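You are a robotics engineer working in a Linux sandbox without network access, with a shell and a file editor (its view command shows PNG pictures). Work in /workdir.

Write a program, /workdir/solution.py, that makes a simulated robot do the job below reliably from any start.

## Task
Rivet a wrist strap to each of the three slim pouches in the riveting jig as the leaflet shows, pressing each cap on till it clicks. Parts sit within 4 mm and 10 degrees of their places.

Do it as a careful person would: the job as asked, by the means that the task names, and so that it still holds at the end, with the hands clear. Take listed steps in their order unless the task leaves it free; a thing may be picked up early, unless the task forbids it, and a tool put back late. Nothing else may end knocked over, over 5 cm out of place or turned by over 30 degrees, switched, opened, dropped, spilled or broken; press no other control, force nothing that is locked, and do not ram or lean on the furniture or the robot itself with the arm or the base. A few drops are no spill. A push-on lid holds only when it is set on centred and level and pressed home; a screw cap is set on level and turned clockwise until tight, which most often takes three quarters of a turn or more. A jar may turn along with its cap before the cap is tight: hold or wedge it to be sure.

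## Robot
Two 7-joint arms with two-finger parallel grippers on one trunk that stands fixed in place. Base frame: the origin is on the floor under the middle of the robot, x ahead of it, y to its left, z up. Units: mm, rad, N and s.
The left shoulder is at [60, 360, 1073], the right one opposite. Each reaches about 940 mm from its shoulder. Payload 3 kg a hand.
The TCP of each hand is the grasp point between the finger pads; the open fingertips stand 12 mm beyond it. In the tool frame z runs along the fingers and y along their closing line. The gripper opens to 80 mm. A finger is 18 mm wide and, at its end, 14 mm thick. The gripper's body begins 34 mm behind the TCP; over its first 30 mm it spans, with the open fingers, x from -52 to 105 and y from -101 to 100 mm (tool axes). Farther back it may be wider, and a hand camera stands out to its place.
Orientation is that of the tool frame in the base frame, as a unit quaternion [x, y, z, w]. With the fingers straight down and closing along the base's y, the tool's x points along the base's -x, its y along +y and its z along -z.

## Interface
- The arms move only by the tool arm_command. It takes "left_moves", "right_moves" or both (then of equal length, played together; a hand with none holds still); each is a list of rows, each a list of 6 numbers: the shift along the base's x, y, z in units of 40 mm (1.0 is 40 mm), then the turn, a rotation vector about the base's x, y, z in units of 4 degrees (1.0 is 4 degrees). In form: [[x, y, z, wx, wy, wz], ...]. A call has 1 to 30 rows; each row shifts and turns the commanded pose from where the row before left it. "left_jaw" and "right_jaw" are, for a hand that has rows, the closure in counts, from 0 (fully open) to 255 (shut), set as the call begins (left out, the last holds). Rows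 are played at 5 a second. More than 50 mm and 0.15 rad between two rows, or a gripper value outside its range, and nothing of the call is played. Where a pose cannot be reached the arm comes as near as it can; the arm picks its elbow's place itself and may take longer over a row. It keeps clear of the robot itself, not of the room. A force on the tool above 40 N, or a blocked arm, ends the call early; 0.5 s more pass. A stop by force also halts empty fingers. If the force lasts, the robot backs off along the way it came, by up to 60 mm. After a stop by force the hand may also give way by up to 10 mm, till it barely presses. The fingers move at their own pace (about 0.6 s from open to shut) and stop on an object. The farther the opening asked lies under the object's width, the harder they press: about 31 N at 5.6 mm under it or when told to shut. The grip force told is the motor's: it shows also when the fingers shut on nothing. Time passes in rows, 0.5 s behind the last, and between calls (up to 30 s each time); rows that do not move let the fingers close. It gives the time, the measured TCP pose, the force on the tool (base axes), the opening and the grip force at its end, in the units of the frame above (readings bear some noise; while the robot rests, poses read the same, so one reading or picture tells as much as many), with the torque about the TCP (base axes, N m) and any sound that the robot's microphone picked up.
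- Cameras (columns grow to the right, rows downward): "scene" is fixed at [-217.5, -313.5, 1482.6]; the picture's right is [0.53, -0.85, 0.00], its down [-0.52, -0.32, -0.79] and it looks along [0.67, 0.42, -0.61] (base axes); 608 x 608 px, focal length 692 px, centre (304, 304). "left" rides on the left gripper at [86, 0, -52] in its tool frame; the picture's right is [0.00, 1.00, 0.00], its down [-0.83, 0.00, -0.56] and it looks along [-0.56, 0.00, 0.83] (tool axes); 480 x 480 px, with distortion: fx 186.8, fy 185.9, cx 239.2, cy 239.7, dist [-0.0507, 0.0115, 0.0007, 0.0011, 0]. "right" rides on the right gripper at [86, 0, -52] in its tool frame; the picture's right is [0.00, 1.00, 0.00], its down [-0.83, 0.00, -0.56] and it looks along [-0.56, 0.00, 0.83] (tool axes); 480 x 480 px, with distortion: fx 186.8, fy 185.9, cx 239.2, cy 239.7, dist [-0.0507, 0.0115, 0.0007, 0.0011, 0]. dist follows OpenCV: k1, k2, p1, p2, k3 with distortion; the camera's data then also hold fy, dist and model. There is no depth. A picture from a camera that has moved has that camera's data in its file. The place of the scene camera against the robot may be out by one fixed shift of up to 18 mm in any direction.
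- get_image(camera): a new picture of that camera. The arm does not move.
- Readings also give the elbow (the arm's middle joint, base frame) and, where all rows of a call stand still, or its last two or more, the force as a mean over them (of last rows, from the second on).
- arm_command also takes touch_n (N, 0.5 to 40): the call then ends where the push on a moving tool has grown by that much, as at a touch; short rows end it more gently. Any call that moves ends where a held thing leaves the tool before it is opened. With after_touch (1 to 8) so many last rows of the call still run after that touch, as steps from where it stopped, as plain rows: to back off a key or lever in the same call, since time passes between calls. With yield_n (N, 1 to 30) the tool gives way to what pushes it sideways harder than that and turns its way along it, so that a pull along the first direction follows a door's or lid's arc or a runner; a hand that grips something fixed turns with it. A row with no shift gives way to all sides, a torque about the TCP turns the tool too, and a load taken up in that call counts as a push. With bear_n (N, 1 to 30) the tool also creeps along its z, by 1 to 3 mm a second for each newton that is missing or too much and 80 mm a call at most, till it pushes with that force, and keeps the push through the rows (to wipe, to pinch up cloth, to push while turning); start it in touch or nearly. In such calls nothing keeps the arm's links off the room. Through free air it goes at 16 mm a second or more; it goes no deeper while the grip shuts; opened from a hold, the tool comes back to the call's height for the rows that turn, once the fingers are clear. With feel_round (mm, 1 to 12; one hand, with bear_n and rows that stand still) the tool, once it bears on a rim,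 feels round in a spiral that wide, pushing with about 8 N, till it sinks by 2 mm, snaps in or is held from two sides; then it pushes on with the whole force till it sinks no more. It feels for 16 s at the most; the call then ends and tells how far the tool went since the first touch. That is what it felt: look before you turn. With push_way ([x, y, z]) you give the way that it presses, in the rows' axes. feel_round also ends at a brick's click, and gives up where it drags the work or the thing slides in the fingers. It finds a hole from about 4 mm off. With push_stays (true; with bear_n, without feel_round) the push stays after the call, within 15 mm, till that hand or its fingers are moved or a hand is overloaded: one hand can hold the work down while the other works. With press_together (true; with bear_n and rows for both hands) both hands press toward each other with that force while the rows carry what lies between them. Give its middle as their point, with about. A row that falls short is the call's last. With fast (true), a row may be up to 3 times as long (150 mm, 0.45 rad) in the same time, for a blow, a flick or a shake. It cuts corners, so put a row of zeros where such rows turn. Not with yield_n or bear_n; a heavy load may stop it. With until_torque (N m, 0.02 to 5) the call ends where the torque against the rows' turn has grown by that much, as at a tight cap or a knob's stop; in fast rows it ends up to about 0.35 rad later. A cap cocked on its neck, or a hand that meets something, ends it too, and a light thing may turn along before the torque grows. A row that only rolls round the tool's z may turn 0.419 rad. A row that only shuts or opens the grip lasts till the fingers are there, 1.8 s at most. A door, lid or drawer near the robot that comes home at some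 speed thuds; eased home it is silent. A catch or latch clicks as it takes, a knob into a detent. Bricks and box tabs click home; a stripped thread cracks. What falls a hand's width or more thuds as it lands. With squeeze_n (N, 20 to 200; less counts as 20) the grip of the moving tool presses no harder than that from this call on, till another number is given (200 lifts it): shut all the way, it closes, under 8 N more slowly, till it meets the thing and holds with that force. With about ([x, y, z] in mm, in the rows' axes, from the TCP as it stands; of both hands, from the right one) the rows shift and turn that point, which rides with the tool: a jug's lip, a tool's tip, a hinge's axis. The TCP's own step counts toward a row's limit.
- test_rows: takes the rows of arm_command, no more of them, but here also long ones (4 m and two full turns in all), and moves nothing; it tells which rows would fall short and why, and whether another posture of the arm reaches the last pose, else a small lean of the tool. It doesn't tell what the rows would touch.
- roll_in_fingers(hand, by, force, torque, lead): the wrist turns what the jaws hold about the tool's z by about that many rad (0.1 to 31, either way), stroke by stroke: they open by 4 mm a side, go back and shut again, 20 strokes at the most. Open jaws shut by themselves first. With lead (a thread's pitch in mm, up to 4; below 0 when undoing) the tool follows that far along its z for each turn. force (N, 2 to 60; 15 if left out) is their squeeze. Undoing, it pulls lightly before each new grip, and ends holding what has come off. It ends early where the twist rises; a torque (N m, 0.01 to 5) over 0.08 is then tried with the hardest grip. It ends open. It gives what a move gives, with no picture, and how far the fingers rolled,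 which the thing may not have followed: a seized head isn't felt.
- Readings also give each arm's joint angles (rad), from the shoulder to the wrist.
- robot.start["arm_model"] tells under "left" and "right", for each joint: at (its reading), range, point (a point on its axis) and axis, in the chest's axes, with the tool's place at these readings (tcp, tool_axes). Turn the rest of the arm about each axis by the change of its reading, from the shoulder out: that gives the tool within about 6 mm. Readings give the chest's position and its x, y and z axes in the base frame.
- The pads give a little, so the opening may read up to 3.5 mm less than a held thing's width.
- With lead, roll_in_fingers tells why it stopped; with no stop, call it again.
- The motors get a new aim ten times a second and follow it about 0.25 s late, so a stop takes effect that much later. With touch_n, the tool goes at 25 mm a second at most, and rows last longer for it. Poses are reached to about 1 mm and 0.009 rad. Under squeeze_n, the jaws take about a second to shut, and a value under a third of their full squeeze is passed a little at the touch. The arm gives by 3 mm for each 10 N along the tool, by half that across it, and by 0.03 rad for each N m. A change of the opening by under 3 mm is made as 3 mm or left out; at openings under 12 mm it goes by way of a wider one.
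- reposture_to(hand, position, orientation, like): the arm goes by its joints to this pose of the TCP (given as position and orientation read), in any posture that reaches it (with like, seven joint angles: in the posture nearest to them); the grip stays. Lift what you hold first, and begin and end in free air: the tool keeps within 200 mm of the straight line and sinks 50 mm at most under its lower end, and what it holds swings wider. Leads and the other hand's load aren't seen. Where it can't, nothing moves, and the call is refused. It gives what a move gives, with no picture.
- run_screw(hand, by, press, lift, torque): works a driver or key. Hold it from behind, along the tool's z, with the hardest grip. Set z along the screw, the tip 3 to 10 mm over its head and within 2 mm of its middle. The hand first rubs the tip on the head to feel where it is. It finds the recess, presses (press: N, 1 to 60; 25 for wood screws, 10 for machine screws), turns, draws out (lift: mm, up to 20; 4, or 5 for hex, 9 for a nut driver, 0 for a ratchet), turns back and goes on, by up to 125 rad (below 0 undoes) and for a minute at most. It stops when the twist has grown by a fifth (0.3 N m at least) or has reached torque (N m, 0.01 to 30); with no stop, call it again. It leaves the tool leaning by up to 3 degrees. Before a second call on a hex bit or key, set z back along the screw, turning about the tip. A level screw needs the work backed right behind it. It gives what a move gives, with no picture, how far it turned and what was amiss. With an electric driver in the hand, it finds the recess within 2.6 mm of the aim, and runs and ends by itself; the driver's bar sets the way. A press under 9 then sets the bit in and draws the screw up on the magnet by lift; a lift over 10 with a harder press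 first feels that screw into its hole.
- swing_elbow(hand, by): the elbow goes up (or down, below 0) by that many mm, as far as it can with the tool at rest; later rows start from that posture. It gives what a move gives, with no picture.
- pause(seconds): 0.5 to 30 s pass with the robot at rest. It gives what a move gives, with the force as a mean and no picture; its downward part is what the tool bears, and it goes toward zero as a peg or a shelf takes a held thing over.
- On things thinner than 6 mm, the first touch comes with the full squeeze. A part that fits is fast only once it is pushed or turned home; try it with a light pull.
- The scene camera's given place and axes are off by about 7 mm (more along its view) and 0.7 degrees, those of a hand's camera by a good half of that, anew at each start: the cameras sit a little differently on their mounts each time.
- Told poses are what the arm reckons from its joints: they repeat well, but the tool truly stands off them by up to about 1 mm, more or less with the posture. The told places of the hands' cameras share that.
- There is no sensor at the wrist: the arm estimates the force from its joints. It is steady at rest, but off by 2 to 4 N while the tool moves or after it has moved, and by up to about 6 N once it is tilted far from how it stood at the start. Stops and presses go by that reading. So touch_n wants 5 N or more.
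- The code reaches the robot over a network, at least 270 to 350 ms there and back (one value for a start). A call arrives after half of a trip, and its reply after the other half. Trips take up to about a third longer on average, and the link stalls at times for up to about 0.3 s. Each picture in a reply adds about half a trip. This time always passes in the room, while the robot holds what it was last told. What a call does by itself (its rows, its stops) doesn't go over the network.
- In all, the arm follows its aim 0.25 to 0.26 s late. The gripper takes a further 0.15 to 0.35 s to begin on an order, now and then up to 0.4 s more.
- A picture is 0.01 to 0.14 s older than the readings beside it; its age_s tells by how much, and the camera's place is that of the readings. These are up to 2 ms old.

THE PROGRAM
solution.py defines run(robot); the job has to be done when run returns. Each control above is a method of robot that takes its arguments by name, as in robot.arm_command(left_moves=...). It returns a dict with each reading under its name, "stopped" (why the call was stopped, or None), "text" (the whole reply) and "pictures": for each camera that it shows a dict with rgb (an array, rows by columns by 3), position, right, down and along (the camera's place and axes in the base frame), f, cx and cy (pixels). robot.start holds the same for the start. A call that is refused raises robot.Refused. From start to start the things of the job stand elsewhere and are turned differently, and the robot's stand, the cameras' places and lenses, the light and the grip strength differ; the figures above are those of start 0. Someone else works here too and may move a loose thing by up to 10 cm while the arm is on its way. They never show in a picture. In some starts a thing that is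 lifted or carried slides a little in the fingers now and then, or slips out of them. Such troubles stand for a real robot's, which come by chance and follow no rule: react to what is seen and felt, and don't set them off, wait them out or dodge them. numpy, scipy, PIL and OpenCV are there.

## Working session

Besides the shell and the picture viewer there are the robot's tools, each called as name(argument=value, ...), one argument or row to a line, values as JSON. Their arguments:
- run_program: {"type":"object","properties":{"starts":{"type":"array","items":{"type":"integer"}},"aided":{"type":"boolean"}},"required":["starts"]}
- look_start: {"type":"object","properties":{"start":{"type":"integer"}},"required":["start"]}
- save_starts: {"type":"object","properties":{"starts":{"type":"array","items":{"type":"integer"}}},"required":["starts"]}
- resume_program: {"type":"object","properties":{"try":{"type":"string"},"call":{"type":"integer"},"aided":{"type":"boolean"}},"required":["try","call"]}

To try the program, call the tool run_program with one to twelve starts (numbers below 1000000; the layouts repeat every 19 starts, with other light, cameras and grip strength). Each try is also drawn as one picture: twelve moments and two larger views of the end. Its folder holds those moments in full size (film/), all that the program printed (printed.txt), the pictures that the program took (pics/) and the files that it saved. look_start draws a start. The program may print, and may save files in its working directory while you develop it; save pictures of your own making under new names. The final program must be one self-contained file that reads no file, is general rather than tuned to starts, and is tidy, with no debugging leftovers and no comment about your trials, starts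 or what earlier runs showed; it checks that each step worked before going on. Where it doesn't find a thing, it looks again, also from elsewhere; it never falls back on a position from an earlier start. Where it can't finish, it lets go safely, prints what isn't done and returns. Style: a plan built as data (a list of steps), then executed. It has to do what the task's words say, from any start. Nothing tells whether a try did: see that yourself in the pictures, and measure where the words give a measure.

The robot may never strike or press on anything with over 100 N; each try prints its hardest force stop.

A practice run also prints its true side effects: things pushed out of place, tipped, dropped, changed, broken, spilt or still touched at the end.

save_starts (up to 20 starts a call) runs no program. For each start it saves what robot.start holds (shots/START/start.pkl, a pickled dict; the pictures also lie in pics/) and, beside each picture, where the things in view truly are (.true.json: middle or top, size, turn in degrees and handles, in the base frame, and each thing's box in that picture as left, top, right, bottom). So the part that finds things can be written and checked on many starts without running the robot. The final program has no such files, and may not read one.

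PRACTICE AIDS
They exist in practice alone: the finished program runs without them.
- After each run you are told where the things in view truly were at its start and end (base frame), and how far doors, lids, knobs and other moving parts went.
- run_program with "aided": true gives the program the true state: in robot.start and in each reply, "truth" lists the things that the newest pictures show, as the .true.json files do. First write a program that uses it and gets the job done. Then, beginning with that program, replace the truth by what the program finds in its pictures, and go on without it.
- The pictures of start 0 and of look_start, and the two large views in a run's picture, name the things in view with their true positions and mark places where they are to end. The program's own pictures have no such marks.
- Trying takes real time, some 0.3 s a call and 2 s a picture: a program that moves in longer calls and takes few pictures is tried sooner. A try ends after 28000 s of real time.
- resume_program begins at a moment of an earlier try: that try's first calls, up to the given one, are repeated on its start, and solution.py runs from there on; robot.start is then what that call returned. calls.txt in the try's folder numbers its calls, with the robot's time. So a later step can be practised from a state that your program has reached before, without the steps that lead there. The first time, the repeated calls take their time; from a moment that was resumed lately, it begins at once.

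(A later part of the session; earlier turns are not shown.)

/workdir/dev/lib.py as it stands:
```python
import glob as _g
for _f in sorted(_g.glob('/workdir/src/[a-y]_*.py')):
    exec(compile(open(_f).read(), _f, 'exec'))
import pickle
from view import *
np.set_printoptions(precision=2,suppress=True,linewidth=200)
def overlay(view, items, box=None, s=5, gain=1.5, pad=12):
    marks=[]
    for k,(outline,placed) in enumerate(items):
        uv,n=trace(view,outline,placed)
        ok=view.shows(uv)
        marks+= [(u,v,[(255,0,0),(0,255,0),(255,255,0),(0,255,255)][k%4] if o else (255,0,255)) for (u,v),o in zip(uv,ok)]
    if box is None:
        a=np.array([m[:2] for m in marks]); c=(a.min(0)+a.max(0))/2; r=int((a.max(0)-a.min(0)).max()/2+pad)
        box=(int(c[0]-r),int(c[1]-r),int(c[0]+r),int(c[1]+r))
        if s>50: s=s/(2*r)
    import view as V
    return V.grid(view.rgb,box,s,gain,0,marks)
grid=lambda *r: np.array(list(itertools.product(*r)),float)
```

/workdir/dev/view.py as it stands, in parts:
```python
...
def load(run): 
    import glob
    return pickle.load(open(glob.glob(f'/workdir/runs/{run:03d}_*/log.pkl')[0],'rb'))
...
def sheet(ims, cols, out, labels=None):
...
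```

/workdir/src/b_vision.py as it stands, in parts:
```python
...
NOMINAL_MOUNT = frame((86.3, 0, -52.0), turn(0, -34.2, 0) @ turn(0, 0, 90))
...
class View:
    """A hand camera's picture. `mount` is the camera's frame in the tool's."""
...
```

run_program(
  starts=[19,20,22,23,24,26,27,29],
  aided=true,
)

```text
start 19: the program ran to its end; ended at 72 s after 44 calls; force stops 0; side effects: none; picture: runs/013_start19/film.png
truly, at the start (base frame, mm): rivet post middle [289.0, 116.0, 747.0], turned -100.0 degrees; slim pouch middle [453.0, 487.0, 751.0], turned -175.0 degrees; short strap tab middle [346.0, 9.0, 763.0], turned -176.0 degrees; rivet post middle [592.0, -124.0, 747.0], turned 124.0 degrees; slim pouch middle [522.0, 588.0, 751.0], turned 176.0 degrees; short strap tab middle [350.0, -41.0, 763.0], turned -176.0 degrees; rivet post middle [498.0, -49.0, 756.0], turned -77.0 degrees; slim pouch middle [391.0, 733.0, 751.0], turned 57.0 degrees; short strap tab middle [353.0, -91.0, 763.0], turned -176.0 degrees; rivet cap middle [465.0, 16.0, 763.0], turned -86.0 degrees; rivet cap middle [468.0, -34.0, 763.0], turned -86.0 degrees; rivet cap middle [471.0, -83.0, 763.0], turned -86.0 degrees; strap leaflet middle [635.0, 265.0, 888.0], turned -90.0 degrees; riveting jig middle [465.0, 265.0, 754.0], turned -90.0 degrees; rivet board middle [406.0, -38.0, 751.0], turned -86.0 degrees; short wrist strap middle [264.0, -97.0, 750.0]
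truly, at the end (base frame, mm): rivet post middle [289.0, 116.0, 747.0], turned -100.0 degrees; slim pouch middle [453.0, 487.0, 751.0], turned -175.0 degrees; short strap tab middle [346.0, 9.0, 763.0], turned -176.0 degrees; rivet post middle [592.0, -124.0, 747.0], turned 124.0 degrees; slim pouch middle [522.0, 588.0, 751.0], turned 176.0 degrees; short strap tab middle [350.0, -41.0, 763.0], turned -176.0 degrees; rivet post middle [498.0, -49.0, 756.0], turned -77.0 degrees; slim pouch middle [391.0, 733.0, 751.0], turned 57.0 degrees; short strap tab middle [353.0, -91.0, 763.0], turned -176.0 degrees; rivet cap middle [465.0, 16.0, 763.0], turned -86.0 degrees; rivet cap middle [468.0, -34.0, 763.0], turned -86.0 degrees; rivet cap middle [471.0, -83.0, 763.0], turned -86.0 degrees; riveting jig middle [465.0, 265.0, 754.0], turned -90.0 degrees; strap leaflet middle [635.0, 265.0, 888.0], turned -90.0 degrees
cal [465.44 264.6  739.81] 0.04554641137646039 0.6412277525504111 [-5.44  0.17 -9.04] [-0.01  0.03  0.1 ] bias [0.8  0.2  0.06]
right hand would fall short: row 2 (row 2: the arm is stretched; short by 275.0 mm and 0.0 rad; no clear posture reaches the last pose from here)
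cal [464.9  264.54 739.19] -0.33055562468831634 0.7509846958973789 [-0.84 -1.73  4.68] [-0.21 -0.14  0.24] bias [-1.39 -0.65 -0.48]
rivet post (289.0, 116.0, 747.0) 0 -100.0 [311.78 129.15 795.    30.     0.  ]
rivet post (289.0, 116.0, 747.0) 0 -100.0 [311.78 102.85 795.   -30.     0.  ]
rivet post (592.0, -124.0, 747.0) 0 124.0 [ 598.2  -122.91  795.     10.      0.  ]
rivet post (592.0, -124.0, 747.0) 0 124.0 [ 598.2  -125.09  795.    -10.      0.  ]
rivet post (498.0, -49.0, 756.0) 0 -77.0 [520.78 -35.85 804.    30.     0.  ]
rivet post (498.0, -49.0, 756.0) 0 -77.0 [520.78 -62.15 804.   -30.     0.  ]

start 20: the program ran to its end; ended at 67 s after 44 calls; force stops 0; side effects: none; picture: runs/013_start20/film.png
truly, at the start (base frame, mm): rivet post middle [650.0, -149.0, 747.0], turned -57.0 degrees; slim pouch middle [415.0, 443.0, 751.0], turned 172.0 degrees; short strap tab middle [406.0, -29.0, 763.0], turned -180.0 degrees; rivet post middle [314.0, 167.0, 747.0], turned 14.0 degrees; slim pouch middle [513.0, 532.0, 751.0], turned -179.0 degrees; short strap tab middle [406.0, -79.0, 763.0], turned -180.0 degrees; rivet post middle [488.0, -233.0, 747.0], turned 4.0 degrees; slim pouch middle [399.0, 722.0, 751.0], turned -176.0 degrees; short strap tab middle [406.0, -129.0, 763.0], turned -180.0 degrees; rivet cap middle [524.0, -29.0, 763.0], turned -90.0 degrees; rivet cap middle [524.0, -79.0, 763.0], turned -90.0 degrees; rivet cap middle [524.0, -129.0, 763.0], turned -90.0 degrees; strap leaflet middle [634.0, 215.0, 888.0], turned -90.0 degrees; riveting jig middle [465.0, 215.0, 754.0], turned -90.0 degrees; rivet board middle [462.0, -79.0, 751.0], turned -90.0 degrees; short wrist strap middle [316.0, -129.0,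 751.0]
truly, at the end (base frame, mm): rivet post middle [650.0, -149.0, 747.0], turned -57.0 degrees; slim pouch middle [415.0, 443.0, 751.0], turned 172.0 degrees; short strap tab middle [406.0, -29.0, 763.0], turned -180.0 degrees; rivet post middle [314.0, 167.0, 747.0], turned 14.0 degrees; slim pouch middle [513.0, 532.0, 751.0], turned -179.0 degrees; short strap tab middle [406.0, -79.0, 763.0], turned -180.0 degrees; rivet post middle [488.0, -233.0, 747.0], turned 4.0 degrees; slim pouch middle [399.0, 722.0, 751.0], turned -176.0 degrees; short strap tab middle [406.0, -129.0, 763.0], turned -180.0 degrees; rivet cap middle [524.0, -29.0, 763.0], turned -90.0 degrees; rivet cap middle [524.0, -79.0, 763.0], turned -90.0 degrees; rivet cap middle [524.0, -129.0, 763.0], turned -90.0 degrees; riveting jig middle [465.0, 215.0, 754.0], turned -90.0 degrees
cal [465.49 215.68 740.31] 0.04104293740893133 0.7897615592150358 [ 1.34 -3.19  7.08] [-0.1  -0.69  0.05] bias [-0.13  0.03  0.34]
right hand would fall short: row 2 (row 2: the arm is stretched; short by 275.0 mm and 0.0 rad; no clear posture reaches the last pose from here)
cal [466.3  215.23 738.98] -0.1844059115671345 0.7879355311034427 [-0.7   0.89  3.44] [ 0.01 -0.13  0.66] bias [-0.1  -0.8  -0.55]
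rivet post (650.0, -149.0, 747.0) 0 -57.0 [ 606.96 -156.59  795.     10.      0.  ]
rivet post (650.0, -149.0, 747.0) 0 -57.0 [ 606.96 -141.41  795.    -10.      0.  ]
rivet post (314.0, 167.0, 747.0) 0 14.0 [336.78 180.15 795.    30.     0.  ]
rivet post (314.0, 167.0, 747.0) 0 14.0 [336.78 153.85 795.   -30.     0.  ]
rivet post (488.0, -233.0, 747.0) 0 4.0 [ 510.78 -219.85  795.     30.      0.  ]
rivet post (488.0, -233.0, 747.0) 0 4.0 [ 510.78 -246.15  795.    -30.      0.  ]

start 22: the program ran to its end; ended at 68 s after 44 calls; force stops 0; side effects: none; picture: runs/013_start22/film.png
truly, at the start (base frame, mm): rivet post middle [623.0, -244.0, 747.0], turned 28.0 degrees; slim pouch middle [389.0, 336.0, 751.0], turned 169.0 degrees; short strap tab middle [434.0, -140.0, 763.0], turned 180.0 degrees; rivet post middle [276.0, -197.0, 747.0], turned -164.0 degrees; slim pouch middle [536.0, 443.0, 751.0], turned 165.0 degrees; short strap tab middle [434.0, -190.0, 763.0], turned 180.0 degrees; rivet post middle [482.0, -65.0, 747.0], turned -164.0 degrees; slim pouch middle [449.0, 597.0, 751.0], turned -164.0 degrees; short strap tab middle [434.0, -240.0, 763.0], turned 180.0 degrees; rivet cap middle [552.0, -140.0, 763.0], turned -90.0 degrees; rivet cap middle [552.0, -190.0, 763.0], turned -90.0 degrees; rivet cap middle [552.0, -240.0, 763.0], turned -90.0 degrees; strap leaflet middle [635.0, 115.0, 888.0], turned -90.0 degrees; riveting jig middle [465.0, 115.0, 754.0], turned -90.0 degrees; rivet board middle [490.0, -190.0, 751.0], turned -90.0 degrees; short wrist strap middle [344.0, -240.0, 751.0]
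truly, at the end (base frame, mm): rivet post middle [623.0, -244.0, 747.0], turned 28.0 degrees; slim pouch middle [389.0, 336.0, 751.0], turned 169.0 degrees; short strap tab middle [434.0, -140.0, 763.0], turned 180.0 degrees; rivet post middle [276.0, -197.0, 747.0], turned -164.0 degrees; slim pouch middle [536.0, 443.0, 751.0], turned 165.0 degrees; short strap tab middle [434.0, -190.0, 763.0], turned 180.0 degrees; rivet post middle [482.0, -65.0, 747.0], turned -164.0 degrees; slim pouch middle [449.0, 597.0, 751.0], turned -164.0 degrees; short strap tab middle [434.0, -240.0, 763.0], turned 180.0 degrees; rivet cap middle [552.0, -140.0, 763.0], turned -90.0 degrees; rivet cap middle [552.0, -190.0, 763.0], turned -90.0 degrees; rivet cap middle [552.0, -240.0, 763.0], turned -90.0 degrees; short wrist strap middle [344.0, -240.0, 751.0]; short wrist strap middle [344.0, -190.0, 751.0]
cal [466.04 115.7  740.02] 0.16543530940138204 0.698167417171266 [ 1.69 -3.44  0.46] [-0.04  0.59 -0.26] bias [0.24 0.32 0.63]
right hand would fall short: row 2 (row 2: the arm is stretched; short by 275.0 mm and 0.0 rad; no clear posture reaches the last pose from here)
cal [465.63 113.68 739.09] -0.1875406903111516 0.8100999465664588 [ 1.69 -3.76 -1.39] [-0.42  0.15  0.2 ] bias [-0.01 -1.44 -0.31]
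rivet post (623.0, -244.0, 747.0) 0 28.0 [ 609.51 -246.38  795.     10.      0.  ]
rivet post (623.0, -244.0, 747.0) 0 28.0 [ 609.51 -241.62  795.    -10.      0.  ]
rivet post (276.0, -197.0, 747.0) 0 -164.0 [ 298.78 -183.85  795.     30.      0.  ]
rivet post (276.0, -197.0, 747.0) 0 -164.0 [ 298.78 -210.15  795.    -30.      0.  ]
rivet post (482.0, -65.0, 747.0) 0 -164.0 [504.78 -51.85 795.    30.     0.  ]
rivet post (482.0, -65.0, 747.0) 0 -164.0 [504.78 -78.15 795.   -30.     0.  ]

start 23: the program ran to its end; ended at 73 s after 44 calls; force stops 0; side effects: none; picture: runs/013_start23/film.png
truly, at the start (base frame, mm): rivet post middle [381.0, -365.0, 747.0], turned 15.0 degrees; slim pouch middle [427.0, 288.0, 751.0], turned 172.0 degrees; short strap tab middle [375.0, -200.0, 763.0], turned -175.0 degrees; rivet post middle [443.0, -122.0, 747.0], turned -104.0 degrees; slim pouch middle [589.0, 402.0, 751.0], turned 171.0 degrees; short strap tab middle [379.0, -250.0, 763.0], turned -175.0 degrees; rivet post middle [543.0, -179.0, 744.0], turned 109.0 degrees; slim pouch middle [354.0, 504.0, 751.0], turned 176.0 degrees; short strap tab middle [384.0, -300.0, 763.0], turned -175.0 degrees; rivet cap middle [493.0, -189.0, 763.0], turned -85.0 degrees; rivet cap middle [497.0, -239.0, 763.0], turned -85.0 degrees; rivet cap middle [502.0, -289.0, 763.0], turned -85.0 degrees; strap leaflet middle [635.0, 65.0, 888.0], turned -90.0 degrees; riveting jig middle [465.0, 65.0, 754.0], turned -90.0 degrees; short wrist strap middle [295.0, -308.0, 751.0]; rivet board middle [435.0, -245.0, 751.0], turned -85.0 degrees
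truly, at the end (base frame, mm): rivet post middle [381.0, -365.0, 747.0], turned 15.0 degrees; slim pouch middle [427.0, 288.0, 751.0], turned 172.0 degrees; short strap tab middle [375.0, -200.0, 763.0], turned -175.0 degrees; rivet post middle [443.0, -122.0, 747.0], turned -104.0 degrees; slim pouch middle [589.0, 402.0, 751.0], turned 171.0 degrees; short strap tab middle [379.0, -250.0, 763.0], turned -175.0 degrees; rivet post middle [543.0, -179.0, 744.0], turned 109.0 degrees; slim pouch middle [354.0, 504.0, 751.0], turned 176.0 degrees; short strap tab middle [384.0, -300.0, 763.0], turned -175.0 degrees; rivet cap middle [493.0, -189.0, 763.0], turned -85.0 degrees; rivet cap middle [497.0, -239.0, 763.0], turned -85.0 degrees; rivet cap middle [502.0, -289.0, 763.0], turned -85.0 degrees; short wrist strap middle [295.0, -308.0, 751.0]; short wrist strap middle [290.0, -258.0, 751.0]; rivet board middle [435.0, -245.0, 751.0], turned -85.0 degrees; short wrist strap middle [286.0, -208.0, 751.0]
cal [465.7   64.85 740.32] 0.23722172916010226 0.6775944558523801 [-2.69 -1.76  0.34] [-0.21 -0.12 -0.23] bias [-0.19 -0.39  0.35]
right hand would fall short: row 2 (row 2: the arm is stretched; short by 275.0 mm and 0.0 rad; no clear posture reaches the last pose from here)
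cal [465.12  65.14 739.36] -0.11259507376714382 0.8218786843645397 [-1.84 -2.21 -4.41] [-0.35  0.06  0.11] bias [-1.54 -0.18 -0.47]
rivet post (381.0, -365.0, 747.0) 0 15.0 [ 403.78 -351.85  795.     30.      0.  ]
rivet post (381.0, -365.0, 747.0) 0 15.0 [ 403.78 -378.15  795.    -30.      0.  ]
rivet post (443.0, -122.0, 747.0) 0 -104.0 [ 465.78 -108.85  795.     30.      0.  ]
rivet post (443.0, -122.0, 747.0) 0 -104.0 [ 465.78 -135.15  795.    -30.      0.  ]
rivet post (543.0, -179.0, 744.0) 109 109.0 [ 531.14 -185.85  792.     30.      0.  ]
rivet post (543.0, -179.0, 744.0) 109 109.0 [ 505.15 -157.15  792.    -30.      0.  ]

start 24: the program ran to its end; ended at 0 s after 0 calls; force stops 0; side effects: none; picture: runs/013_start24/film.png
truly, at the start (base frame, mm): rivet post middle [565.0, -326.0, 747.0], turned -68.0 degrees; slim pouch middle [482.0, 323.0, 751.0], turned 180.0 degrees; short strap tab middle [415.0, -150.0, 763.0], turned 177.0 degrees; rivet post middle [519.0, -103.0, 744.0], turned -49.0 degrees; slim pouch middle [593.0, 452.0, 751.0], turned -174.0 degrees; short strap tab middle [413.0, -200.0, 763.0], turned 177.0 degrees; rivet post middle [306.0, -24.0, 747.0], turned -64.0 degrees; slim pouch middle [559.0, 586.0, 751.0], turned -74.0 degrees; short strap tab middle [410.0, -250.0, 763.0], turned 177.0 degrees; rivet cap middle [533.0, -156.0, 763.0], turned -93.0 degrees; rivet cap middle [531.0, -206.0, 763.0], turned -93.0 degrees; rivet cap middle [529.0, -256.0, 763.0], turned -93.0 degrees; strap leaflet middle [635.0, 115.0, 888.0], turned -90.0 degrees; rivet board middle [469.0, -203.0, 751.0], turned -93.0 degrees; short wrist strap middle [321.0, -246.0, 751.0]; short wrist strap middle [323.0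, -196.0, 751.0]
truly, at the end (base frame, mm): rivet post middle [565.0, -326.0, 747.0], turned -68.0 degrees; slim pouch middle [482.0, 323.0, 751.0], turned 180.0 degrees; short strap tab middle [415.0, -150.0, 763.0], turned 177.0 degrees; rivet post middle [519.0, -103.0, 744.0], turned -49.0 degrees; slim pouch middle [593.0, 452.0, 751.0], turned -174.0 degrees; short strap tab middle [413.0, -200.0, 763.0], turned 177.0 degrees; rivet post middle [306.0, -24.0, 747.0], turned -64.0 degrees; slim pouch middle [559.0, 586.0, 751.0], turned -74.0 degrees; short strap tab middle [410.0, -250.0, 763.0], turned 177.0 degrees; rivet cap middle [533.0, -156.0, 763.0], turned -93.0 degrees; rivet cap middle [531.0, -206.0, 763.0], turned -93.0 degrees; rivet cap middle [529.0, -256.0, 763.0], turned -93.0 degrees; strap leaflet middle [635.0, 115.0, 888.0], turned -90.0 degrees; rivet board middle [469.0, -203.0, 751.0], turned -93.0 degrees; short wrist strap middle [321.0, -246.0, 751.0]; short wrist strap middle [323.0, -196.0, 751.0]
Traceback (most recent call last):
  File "solution.py", line 674, in dev_run
    body(rec)
    ~~~~^^^^^
  File "solution.py", line 720, in body
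    j = r.things('jig')[0]['centre']; jig = level(j[0], j[1], 740)
        ~~~~~~~~~~~~~~~^^^
IndexError: list index out of range
Traceback (most recent call last):
  File "solution.py", line 674, in dev_run
    body(rec)
    ~~~~^^^^^
  File "solution.py", line 720, in body
    j = r.things('jig')[0]['centre']; jig = level(j[0], j[1], 740)
        ~~~~~~~~~~~~~~~^^^
IndexError: list index out of range

start 26: the program ran to its end; ended at 70 s after 44 calls; force stops 0; side effects: none; picture: runs/013_start26/film.png
truly, at the start (base frame, mm): rivet post middle [592.0, -141.0, 747.0], turned 173.0 degrees; slim pouch middle [504.0, 277.0, 751.0], turned -175.0 degrees; short strap tab middle [491.0, -219.0, 763.0], turned 178.0 degrees; rivet post middle [533.0, -121.0, 747.0], turned 120.0 degrees; slim pouch middle [427.0, 499.0, 751.0], turned 111.0 degrees; short strap tab middle [489.0, -269.0, 763.0], turned 178.0 degrees; rivet post middle [572.0, -245.0, 756.0], turned -145.0 degrees; slim pouch middle [640.0, 518.0, 751.0], turned 151.0 degrees; short strap tab middle [487.0, -319.0, 763.0], turned 178.0 degrees; rivet cap middle [609.0, -223.0, 763.0], turned -92.0 degrees; rivet cap middle [607.0, -273.0, 763.0], turned -92.0 degrees; rivet cap middle [606.0, -323.0, 763.0], turned -92.0 degrees; strap leaflet middle [685.0, 65.0, 888.0], turned -90.0 degrees; riveting jig middle [515.0, 65.0, 754.0], turned -90.0 degrees; rivet board middle [545.0, -271.0, 751.0], turned -92.0 degrees; short wrist strap middle [398.0, -316.0, 751.0]
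truly, at the end (base frame, mm): rivet post middle [592.0, -141.0, 747.0], turned 173.0 degrees; slim pouch middle [504.0, 277.0, 751.0], turned -175.0 degrees; short strap tab middle [491.0, -219.0, 763.0], turned 178.0 degrees; rivet post middle [533.0, -121.0, 747.0], turned 120.0 degrees; slim pouch middle [427.0, 499.0, 751.0], turned 111.0 degrees; short strap tab middle [489.0, -269.0, 763.0], turned 178.0 degrees; rivet post middle [572.0, -245.0, 756.0], turned -145.0 degrees; slim pouch middle [640.0, 518.0, 751.0], turned 151.0 degrees; short strap tab middle [487.0, -319.0, 763.0], turned 178.0 degrees; rivet cap middle [609.0, -223.0, 763.0], turned -92.0 degrees; rivet cap middle [607.0, -273.0, 763.0], turned -92.0 degrees; rivet cap middle [606.0, -323.0, 763.0], turned -92.0 degrees; short wrist strap middle [398.0, -316.0, 751.0]; short wrist strap middle [400.0, -266.0, 751.0]; short wrist strap middle [401.0, -216.0, 751.0]; rivet board middle [545.0, -271.0, 751.0], turned -92.0 degrees
cal [514.86  65.17 740.02] 0.0581416838814964 0.700524748418914 [-4.64  0.03  1.75] [-0.18  0.42 -0.02] bias [-0.36  0.2  -0.09]
right hand would fall short: row 2 (row 2: the arm is stretched; short by 275.0 mm and 0.0 rad; no clear posture reaches the last pose from here)
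cal [515.99  66.31 739.31] -0.14026741061781298 0.7157161201432407 [1.94 1.35 3.78] [ 0.06  0.02 -0.1 ] bias [ 0.42  1.04 -0.28]
rivet post (592.0, -141.0, 747.0) 0 173.0 [ 578.51 -143.38  795.     10.      0.  ]
rivet post (592.0, -141.0, 747.0) 0 173.0 [ 578.51 -138.62  795.    -10.      0.  ]
rivet post (533.0, -121.0, 747.0) 0 120.0 [ 555.78 -107.85  795.     30.      0.  ]
rivet post (533.0, -121.0, 747.0) 0 120.0 [ 555.78 -134.15  795.    -30.      0.  ]
rivet post (572.0, -245.0, 756.0) 0 -145.0 [ 594.78 -231.85  804.     30.      0.  ]
rivet post (572.0, -245.0, 756.0) 0 -145.0 [ 594.78 -258.15  804.    -30.      0.  ]

start 27: the program ran to its end; ended at 63 s after 42 calls; force stops 0; side effects: none; picture: runs/013_start27/film.png
truly, at the start (base frame, mm): rivet post middle [442.0, -13.0, 747.0], turned 3.0 degrees; slim pouch middle [484.0, 379.0, 751.0], turned -180.0 degrees; short strap tab middle [398.0, -93.0, 763.0], turned -177.0 degrees; rivet post middle [474.0, -282.0, 747.0], turned 48.0 degrees; slim pouch middle [497.0, 509.0, 751.0], turned 33.0 degrees; short strap tab middle [401.0, -143.0, 763.0], turned -177.0 degrees; rivet post middle [584.0, -129.0, 747.0], turned -141.0 degrees; slim pouch middle [476.0, 663.0, 751.0], turned -161.0 degrees; short strap tab middle [403.0, -193.0, 763.0], turned -177.0 degrees; rivet cap middle [517.0, -88.0, 763.0], turned -87.0 degrees; rivet cap middle [519.0, -138.0, 763.0], turned -87.0 degrees; rivet cap middle [521.0, -188.0, 763.0], turned -87.0 degrees; strap leaflet middle [634.0, 165.0, 888.0], turned -90.0 degrees; riveting jig middle [465.0, 165.0, 754.0], turned -90.0 degrees; rivet board middle [457.0, -140.0, 751.0], turned -87.0 degrees; short wrist strap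 middle [314.0, -197.0, 751.0]
truly, at the end (base frame, mm): slim pouch middle [484.0, 379.0, 751.0], turned -180.0 degrees; short strap tab middle [398.0, -93.0, 763.0], turned -177.0 degrees; rivet post middle [474.0, -282.0, 747.0], turned 48.0 degrees; slim pouch middle [497.0, 509.0, 751.0], turned 33.0 degrees; short strap tab middle [401.0, -143.0, 763.0], turned -177.0 degrees; rivet post middle [584.0, -129.0, 747.0], turned -141.0 degrees; slim pouch middle [476.0, 663.0, 751.0], turned -161.0 degrees; short strap tab middle [403.0, -193.0, 763.0], turned -177.0 degrees; rivet cap middle [517.0, -88.0, 763.0], turned -87.0 degrees; rivet cap middle [519.0, -138.0, 763.0], turned -87.0 degrees; rivet cap middle [521.0, -188.0, 763.0], turned -87.0 degrees; short wrist strap middle [314.0, -197.0, 751.0]
cal [465.11 164.32 740.33] -0.12182345495202371 0.7477576367972405 [-0.59  1.95 -7.63] [0.09 0.31 0.02] bias [-0.03  0.04  0.65]
right hand would fall short: row 2 (row 2: the arm is stretched; short by 275.0 mm and 0.0 rad; no clear posture reaches the last pose from here)
cal [464.97 165.94 738.94] 0.056473228691893154 0.7510151574970424 [ 0.61  0.01 -4.72] [-0.06  0.66  0.08] bias [ 0.45  0.76 -0.06]
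rivet post (442.0, -13.0, 747.0) 0 3.0 [464.78   0.15 795.    30.     0.  ]
rivet post (442.0, -13.0, 747.0) 0 3.0 [464.78 -26.15 795.   -30.     0.  ]
rivet post (474.0, -282.0, 747.0) 0 48.0 [ 496.78 -268.85  795.     30.      0.  ]
rivet post (474.0, -282.0, 747.0) 0 48.0 [ 496.78 -295.15  795.    -30.      0.  ]
rivet post (584.0, -129.0, 747.0) 0 -141.0 [ 572.14 -135.85  795.     30.      0.  ]
rivet post (584.0, -129.0, 747.0) 0 -141.0 None

start 29: the program ran to its end; ended at 68 s after 42 calls; force stops 0; side effects: none; picture: runs/013_start29/film.png
truly, at the start (base frame, mm): rivet post middle [417.0, -228.0, 747.0], turned 27.0 degrees; slim pouch middle [489.0, 389.0, 751.0], turned -4.0 degrees; short strap tab middle [571.0, -119.0, 763.0], turned 168.0 degrees; rivet post middle [550.0, -16.0, 747.0], turned 148.0 degrees; slim pouch middle [477.0, 511.0, 751.0], turned -167.0 degrees; short strap tab middle [560.0, -168.0, 763.0], turned 168.0 degrees; rivet post middle [712.0, -163.0, 756.0], turned -92.0 degrees; slim pouch middle [679.0, 549.0, 751.0], turned 69.0 degrees; short strap tab middle [549.0, -217.0, 763.0], turned 168.0 degrees; rivet cap middle [686.0, -144.0, 763.0], turned -102.0 degrees; rivet cap middle [676.0, -193.0, 763.0], turned -102.0 degrees; rivet cap middle [665.0, -242.0, 763.0], turned -102.0 degrees; strap leaflet middle [734.0, 165.0, 888.0], turned -90.0 degrees; riveting jig middle [565.0, 165.0, 754.0], turned -90.0 degrees; short wrist strap middle [462.0, -198.0, 751.0]; short wrist strap middle [473.0, -149.0, 751.0]
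truly, at the end (base frame, mm): rivet post middle [417.0, -228.0, 747.0], turned 27.0 degrees; slim pouch middle [489.0, 389.0, 751.0], turned -4.0 degrees; short strap tab middle [571.0, -119.0, 763.0], turned 168.0 degrees; rivet post middle [550.0, -16.0, 747.0], turned 148.0 degrees; slim pouch middle [477.0, 511.0, 751.0], turned -167.0 degrees; short strap tab middle [560.0, -168.0, 763.0], turned 168.0 degrees; rivet post middle [712.0, -163.0, 756.0], turned -92.0 degrees; slim pouch middle [679.0, 549.0, 751.0], turned 69.0 degrees; short strap tab middle [549.0, -217.0, 763.0], turned 168.0 degrees; rivet cap middle [686.0, -144.0, 763.0], turned -102.0 degrees; rivet cap middle [676.0, -193.0, 763.0], turned -102.0 degrees; rivet cap middle [665.0, -242.0, 763.0], turned -102.0 degrees
cal [564.91 165.83 739.51] 0.2967628039248608 0.6570388224907149 [6.04 2.43 7.41] [-0.31 -0.06 -0.1 ] bias [-0.27  0.28  0.44]
right hand would fall short: row 2 (row 2: the arm is stretched; short by 275.0 mm and 0.0 rad; no clear posture reaches the last pose from here)
cal [566.77 164.26 738.99] -0.09921700408292815 0.8141219555989808 [ 1.35 -0.38 -6.81] [ 0.1  -0.18 -0.14] bias [ 0.5  -0.83 -1.43]
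rivet post (417.0, -228.0, 747.0) 0 27.0 [ 439.78 -214.85  795.     30.      0.  ]
rivet post (417.0, -228.0, 747.0) 0 27.0 [ 439.78 -241.15  795.    -30.      0.  ]
rivet post (550.0, -16.0, 747.0) 0 148.0 [572.78  -2.85 795.    30.     0.  ]
rivet post (550.0, -16.0, 747.0) 0 148.0 [572.78 -29.15 795.   -30.     0.  ]
rivet post (712.0, -163.0, 756.0) 0 -92.0 [ 674.15 -184.85  804.     30.      0.  ]
rivet post (712.0, -163.0, 756.0) 0 -92.0 None
```

```bash
cd /workdir/dev; cat > data.py <<'E'
from lib import *
import glob
def surveys():
    out={}
    for d in sorted(glob.glob('/workdir/runs/01[2-5]_*')):
        try: T=pickle.load(open(d+'/tags.pkl','rb'))
        except Exception: continue
        if not T['tags']: continue
        D=pickle.load(open(d+'/log.pkl','rb'))
        M={t[1]:t for t in T['tags'] if t[0]=='mount'}
        V=[]
        for t in T['tags']:
            if t[0]=='mount': continue
            rep=D['log'][t[2]][2]
            v=View(rep['pictures'][t[1]],M[t[1]][2] if t[1] in M else NOMINAL_MOUNT,t[3]); v.tag=t[0]; v.hand=t[1]; v.truth=rep.get('truth',[]); v.index=t[2]; V.append(v)
        out[int(d.split('start')[-1])]=dict(views=V,jig={h:M[h][3] for h in M},seen=T['seen'],dir=d)
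    return out
E
python -c "
from data import *
S=surveys(); ims=[];lab=[]
for s in (2,9,19,29):
    for v in S[s]['views']:
        if v.tag in('over','pouches'): ims.append(v.rgb.astype(np.uint8)); lab.append(f'{s} {v.tag}')
sheet(ims,3,'a.png',lab)"
```

```text
(no output)
```

View /workdir/tmp/a.png

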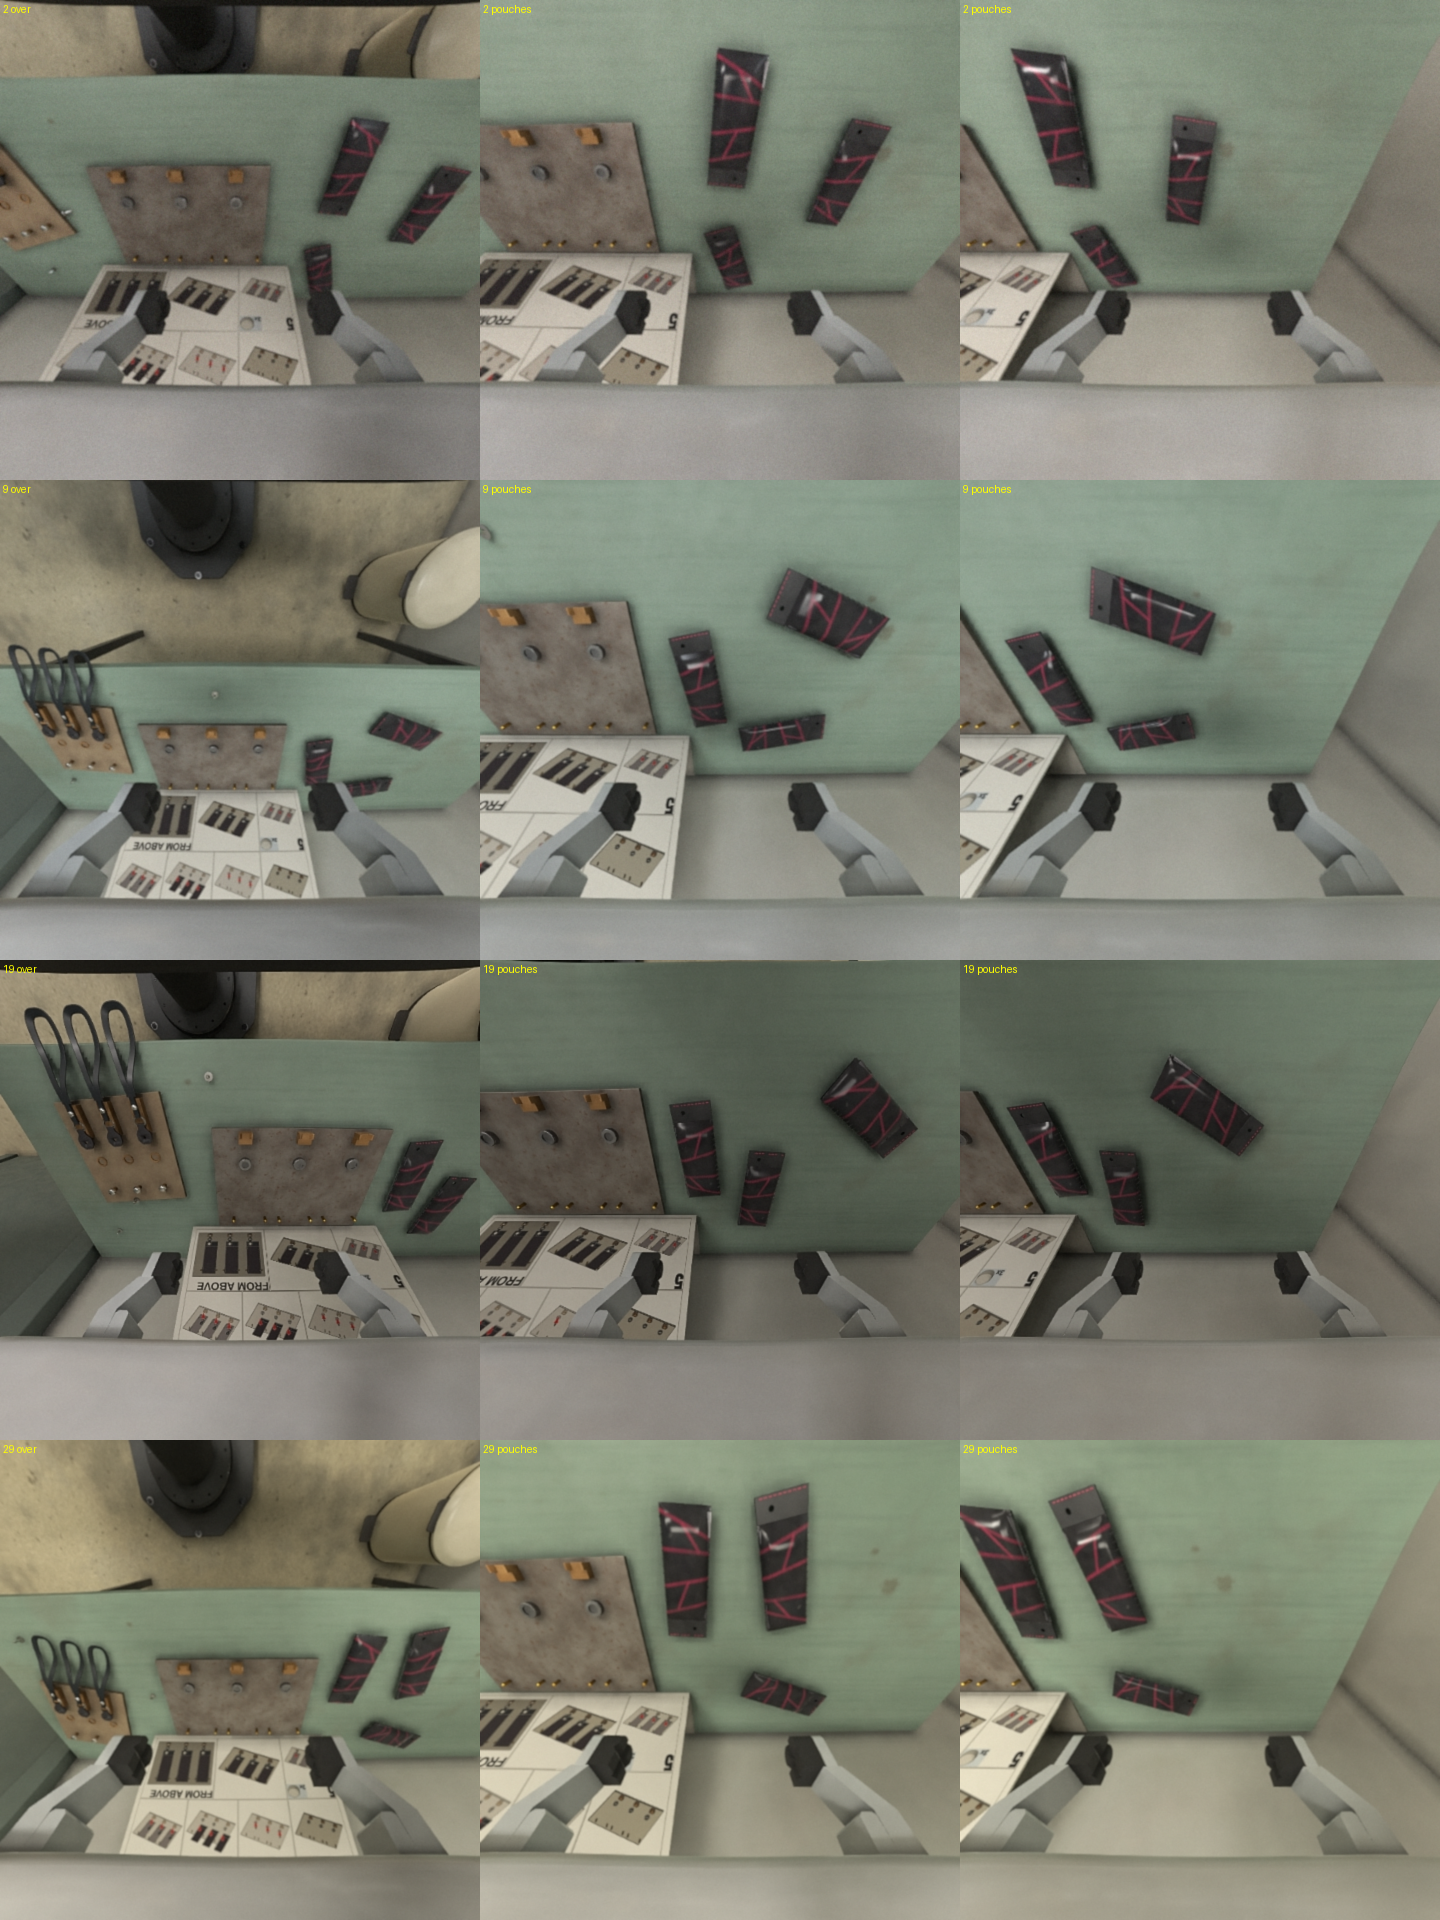

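```bash
cd /workdir/dev; python -c "
from data import *
S=surveys(); ims=[];lab=[]
for s in (2,9,19):
    for v in S[s]['views']:
        if v.tag in('survey',): ims.append(v.rgb.astype(np.uint8)[:400]); lab.append(f'{s} {v.tag}')
sheet([ims[i*5+j] for j in range(5) for i in range(3)],3,'a.png',[lab[i*5+j] for j in range(5) for i in range(3)])"
```

```text
(no output)
```

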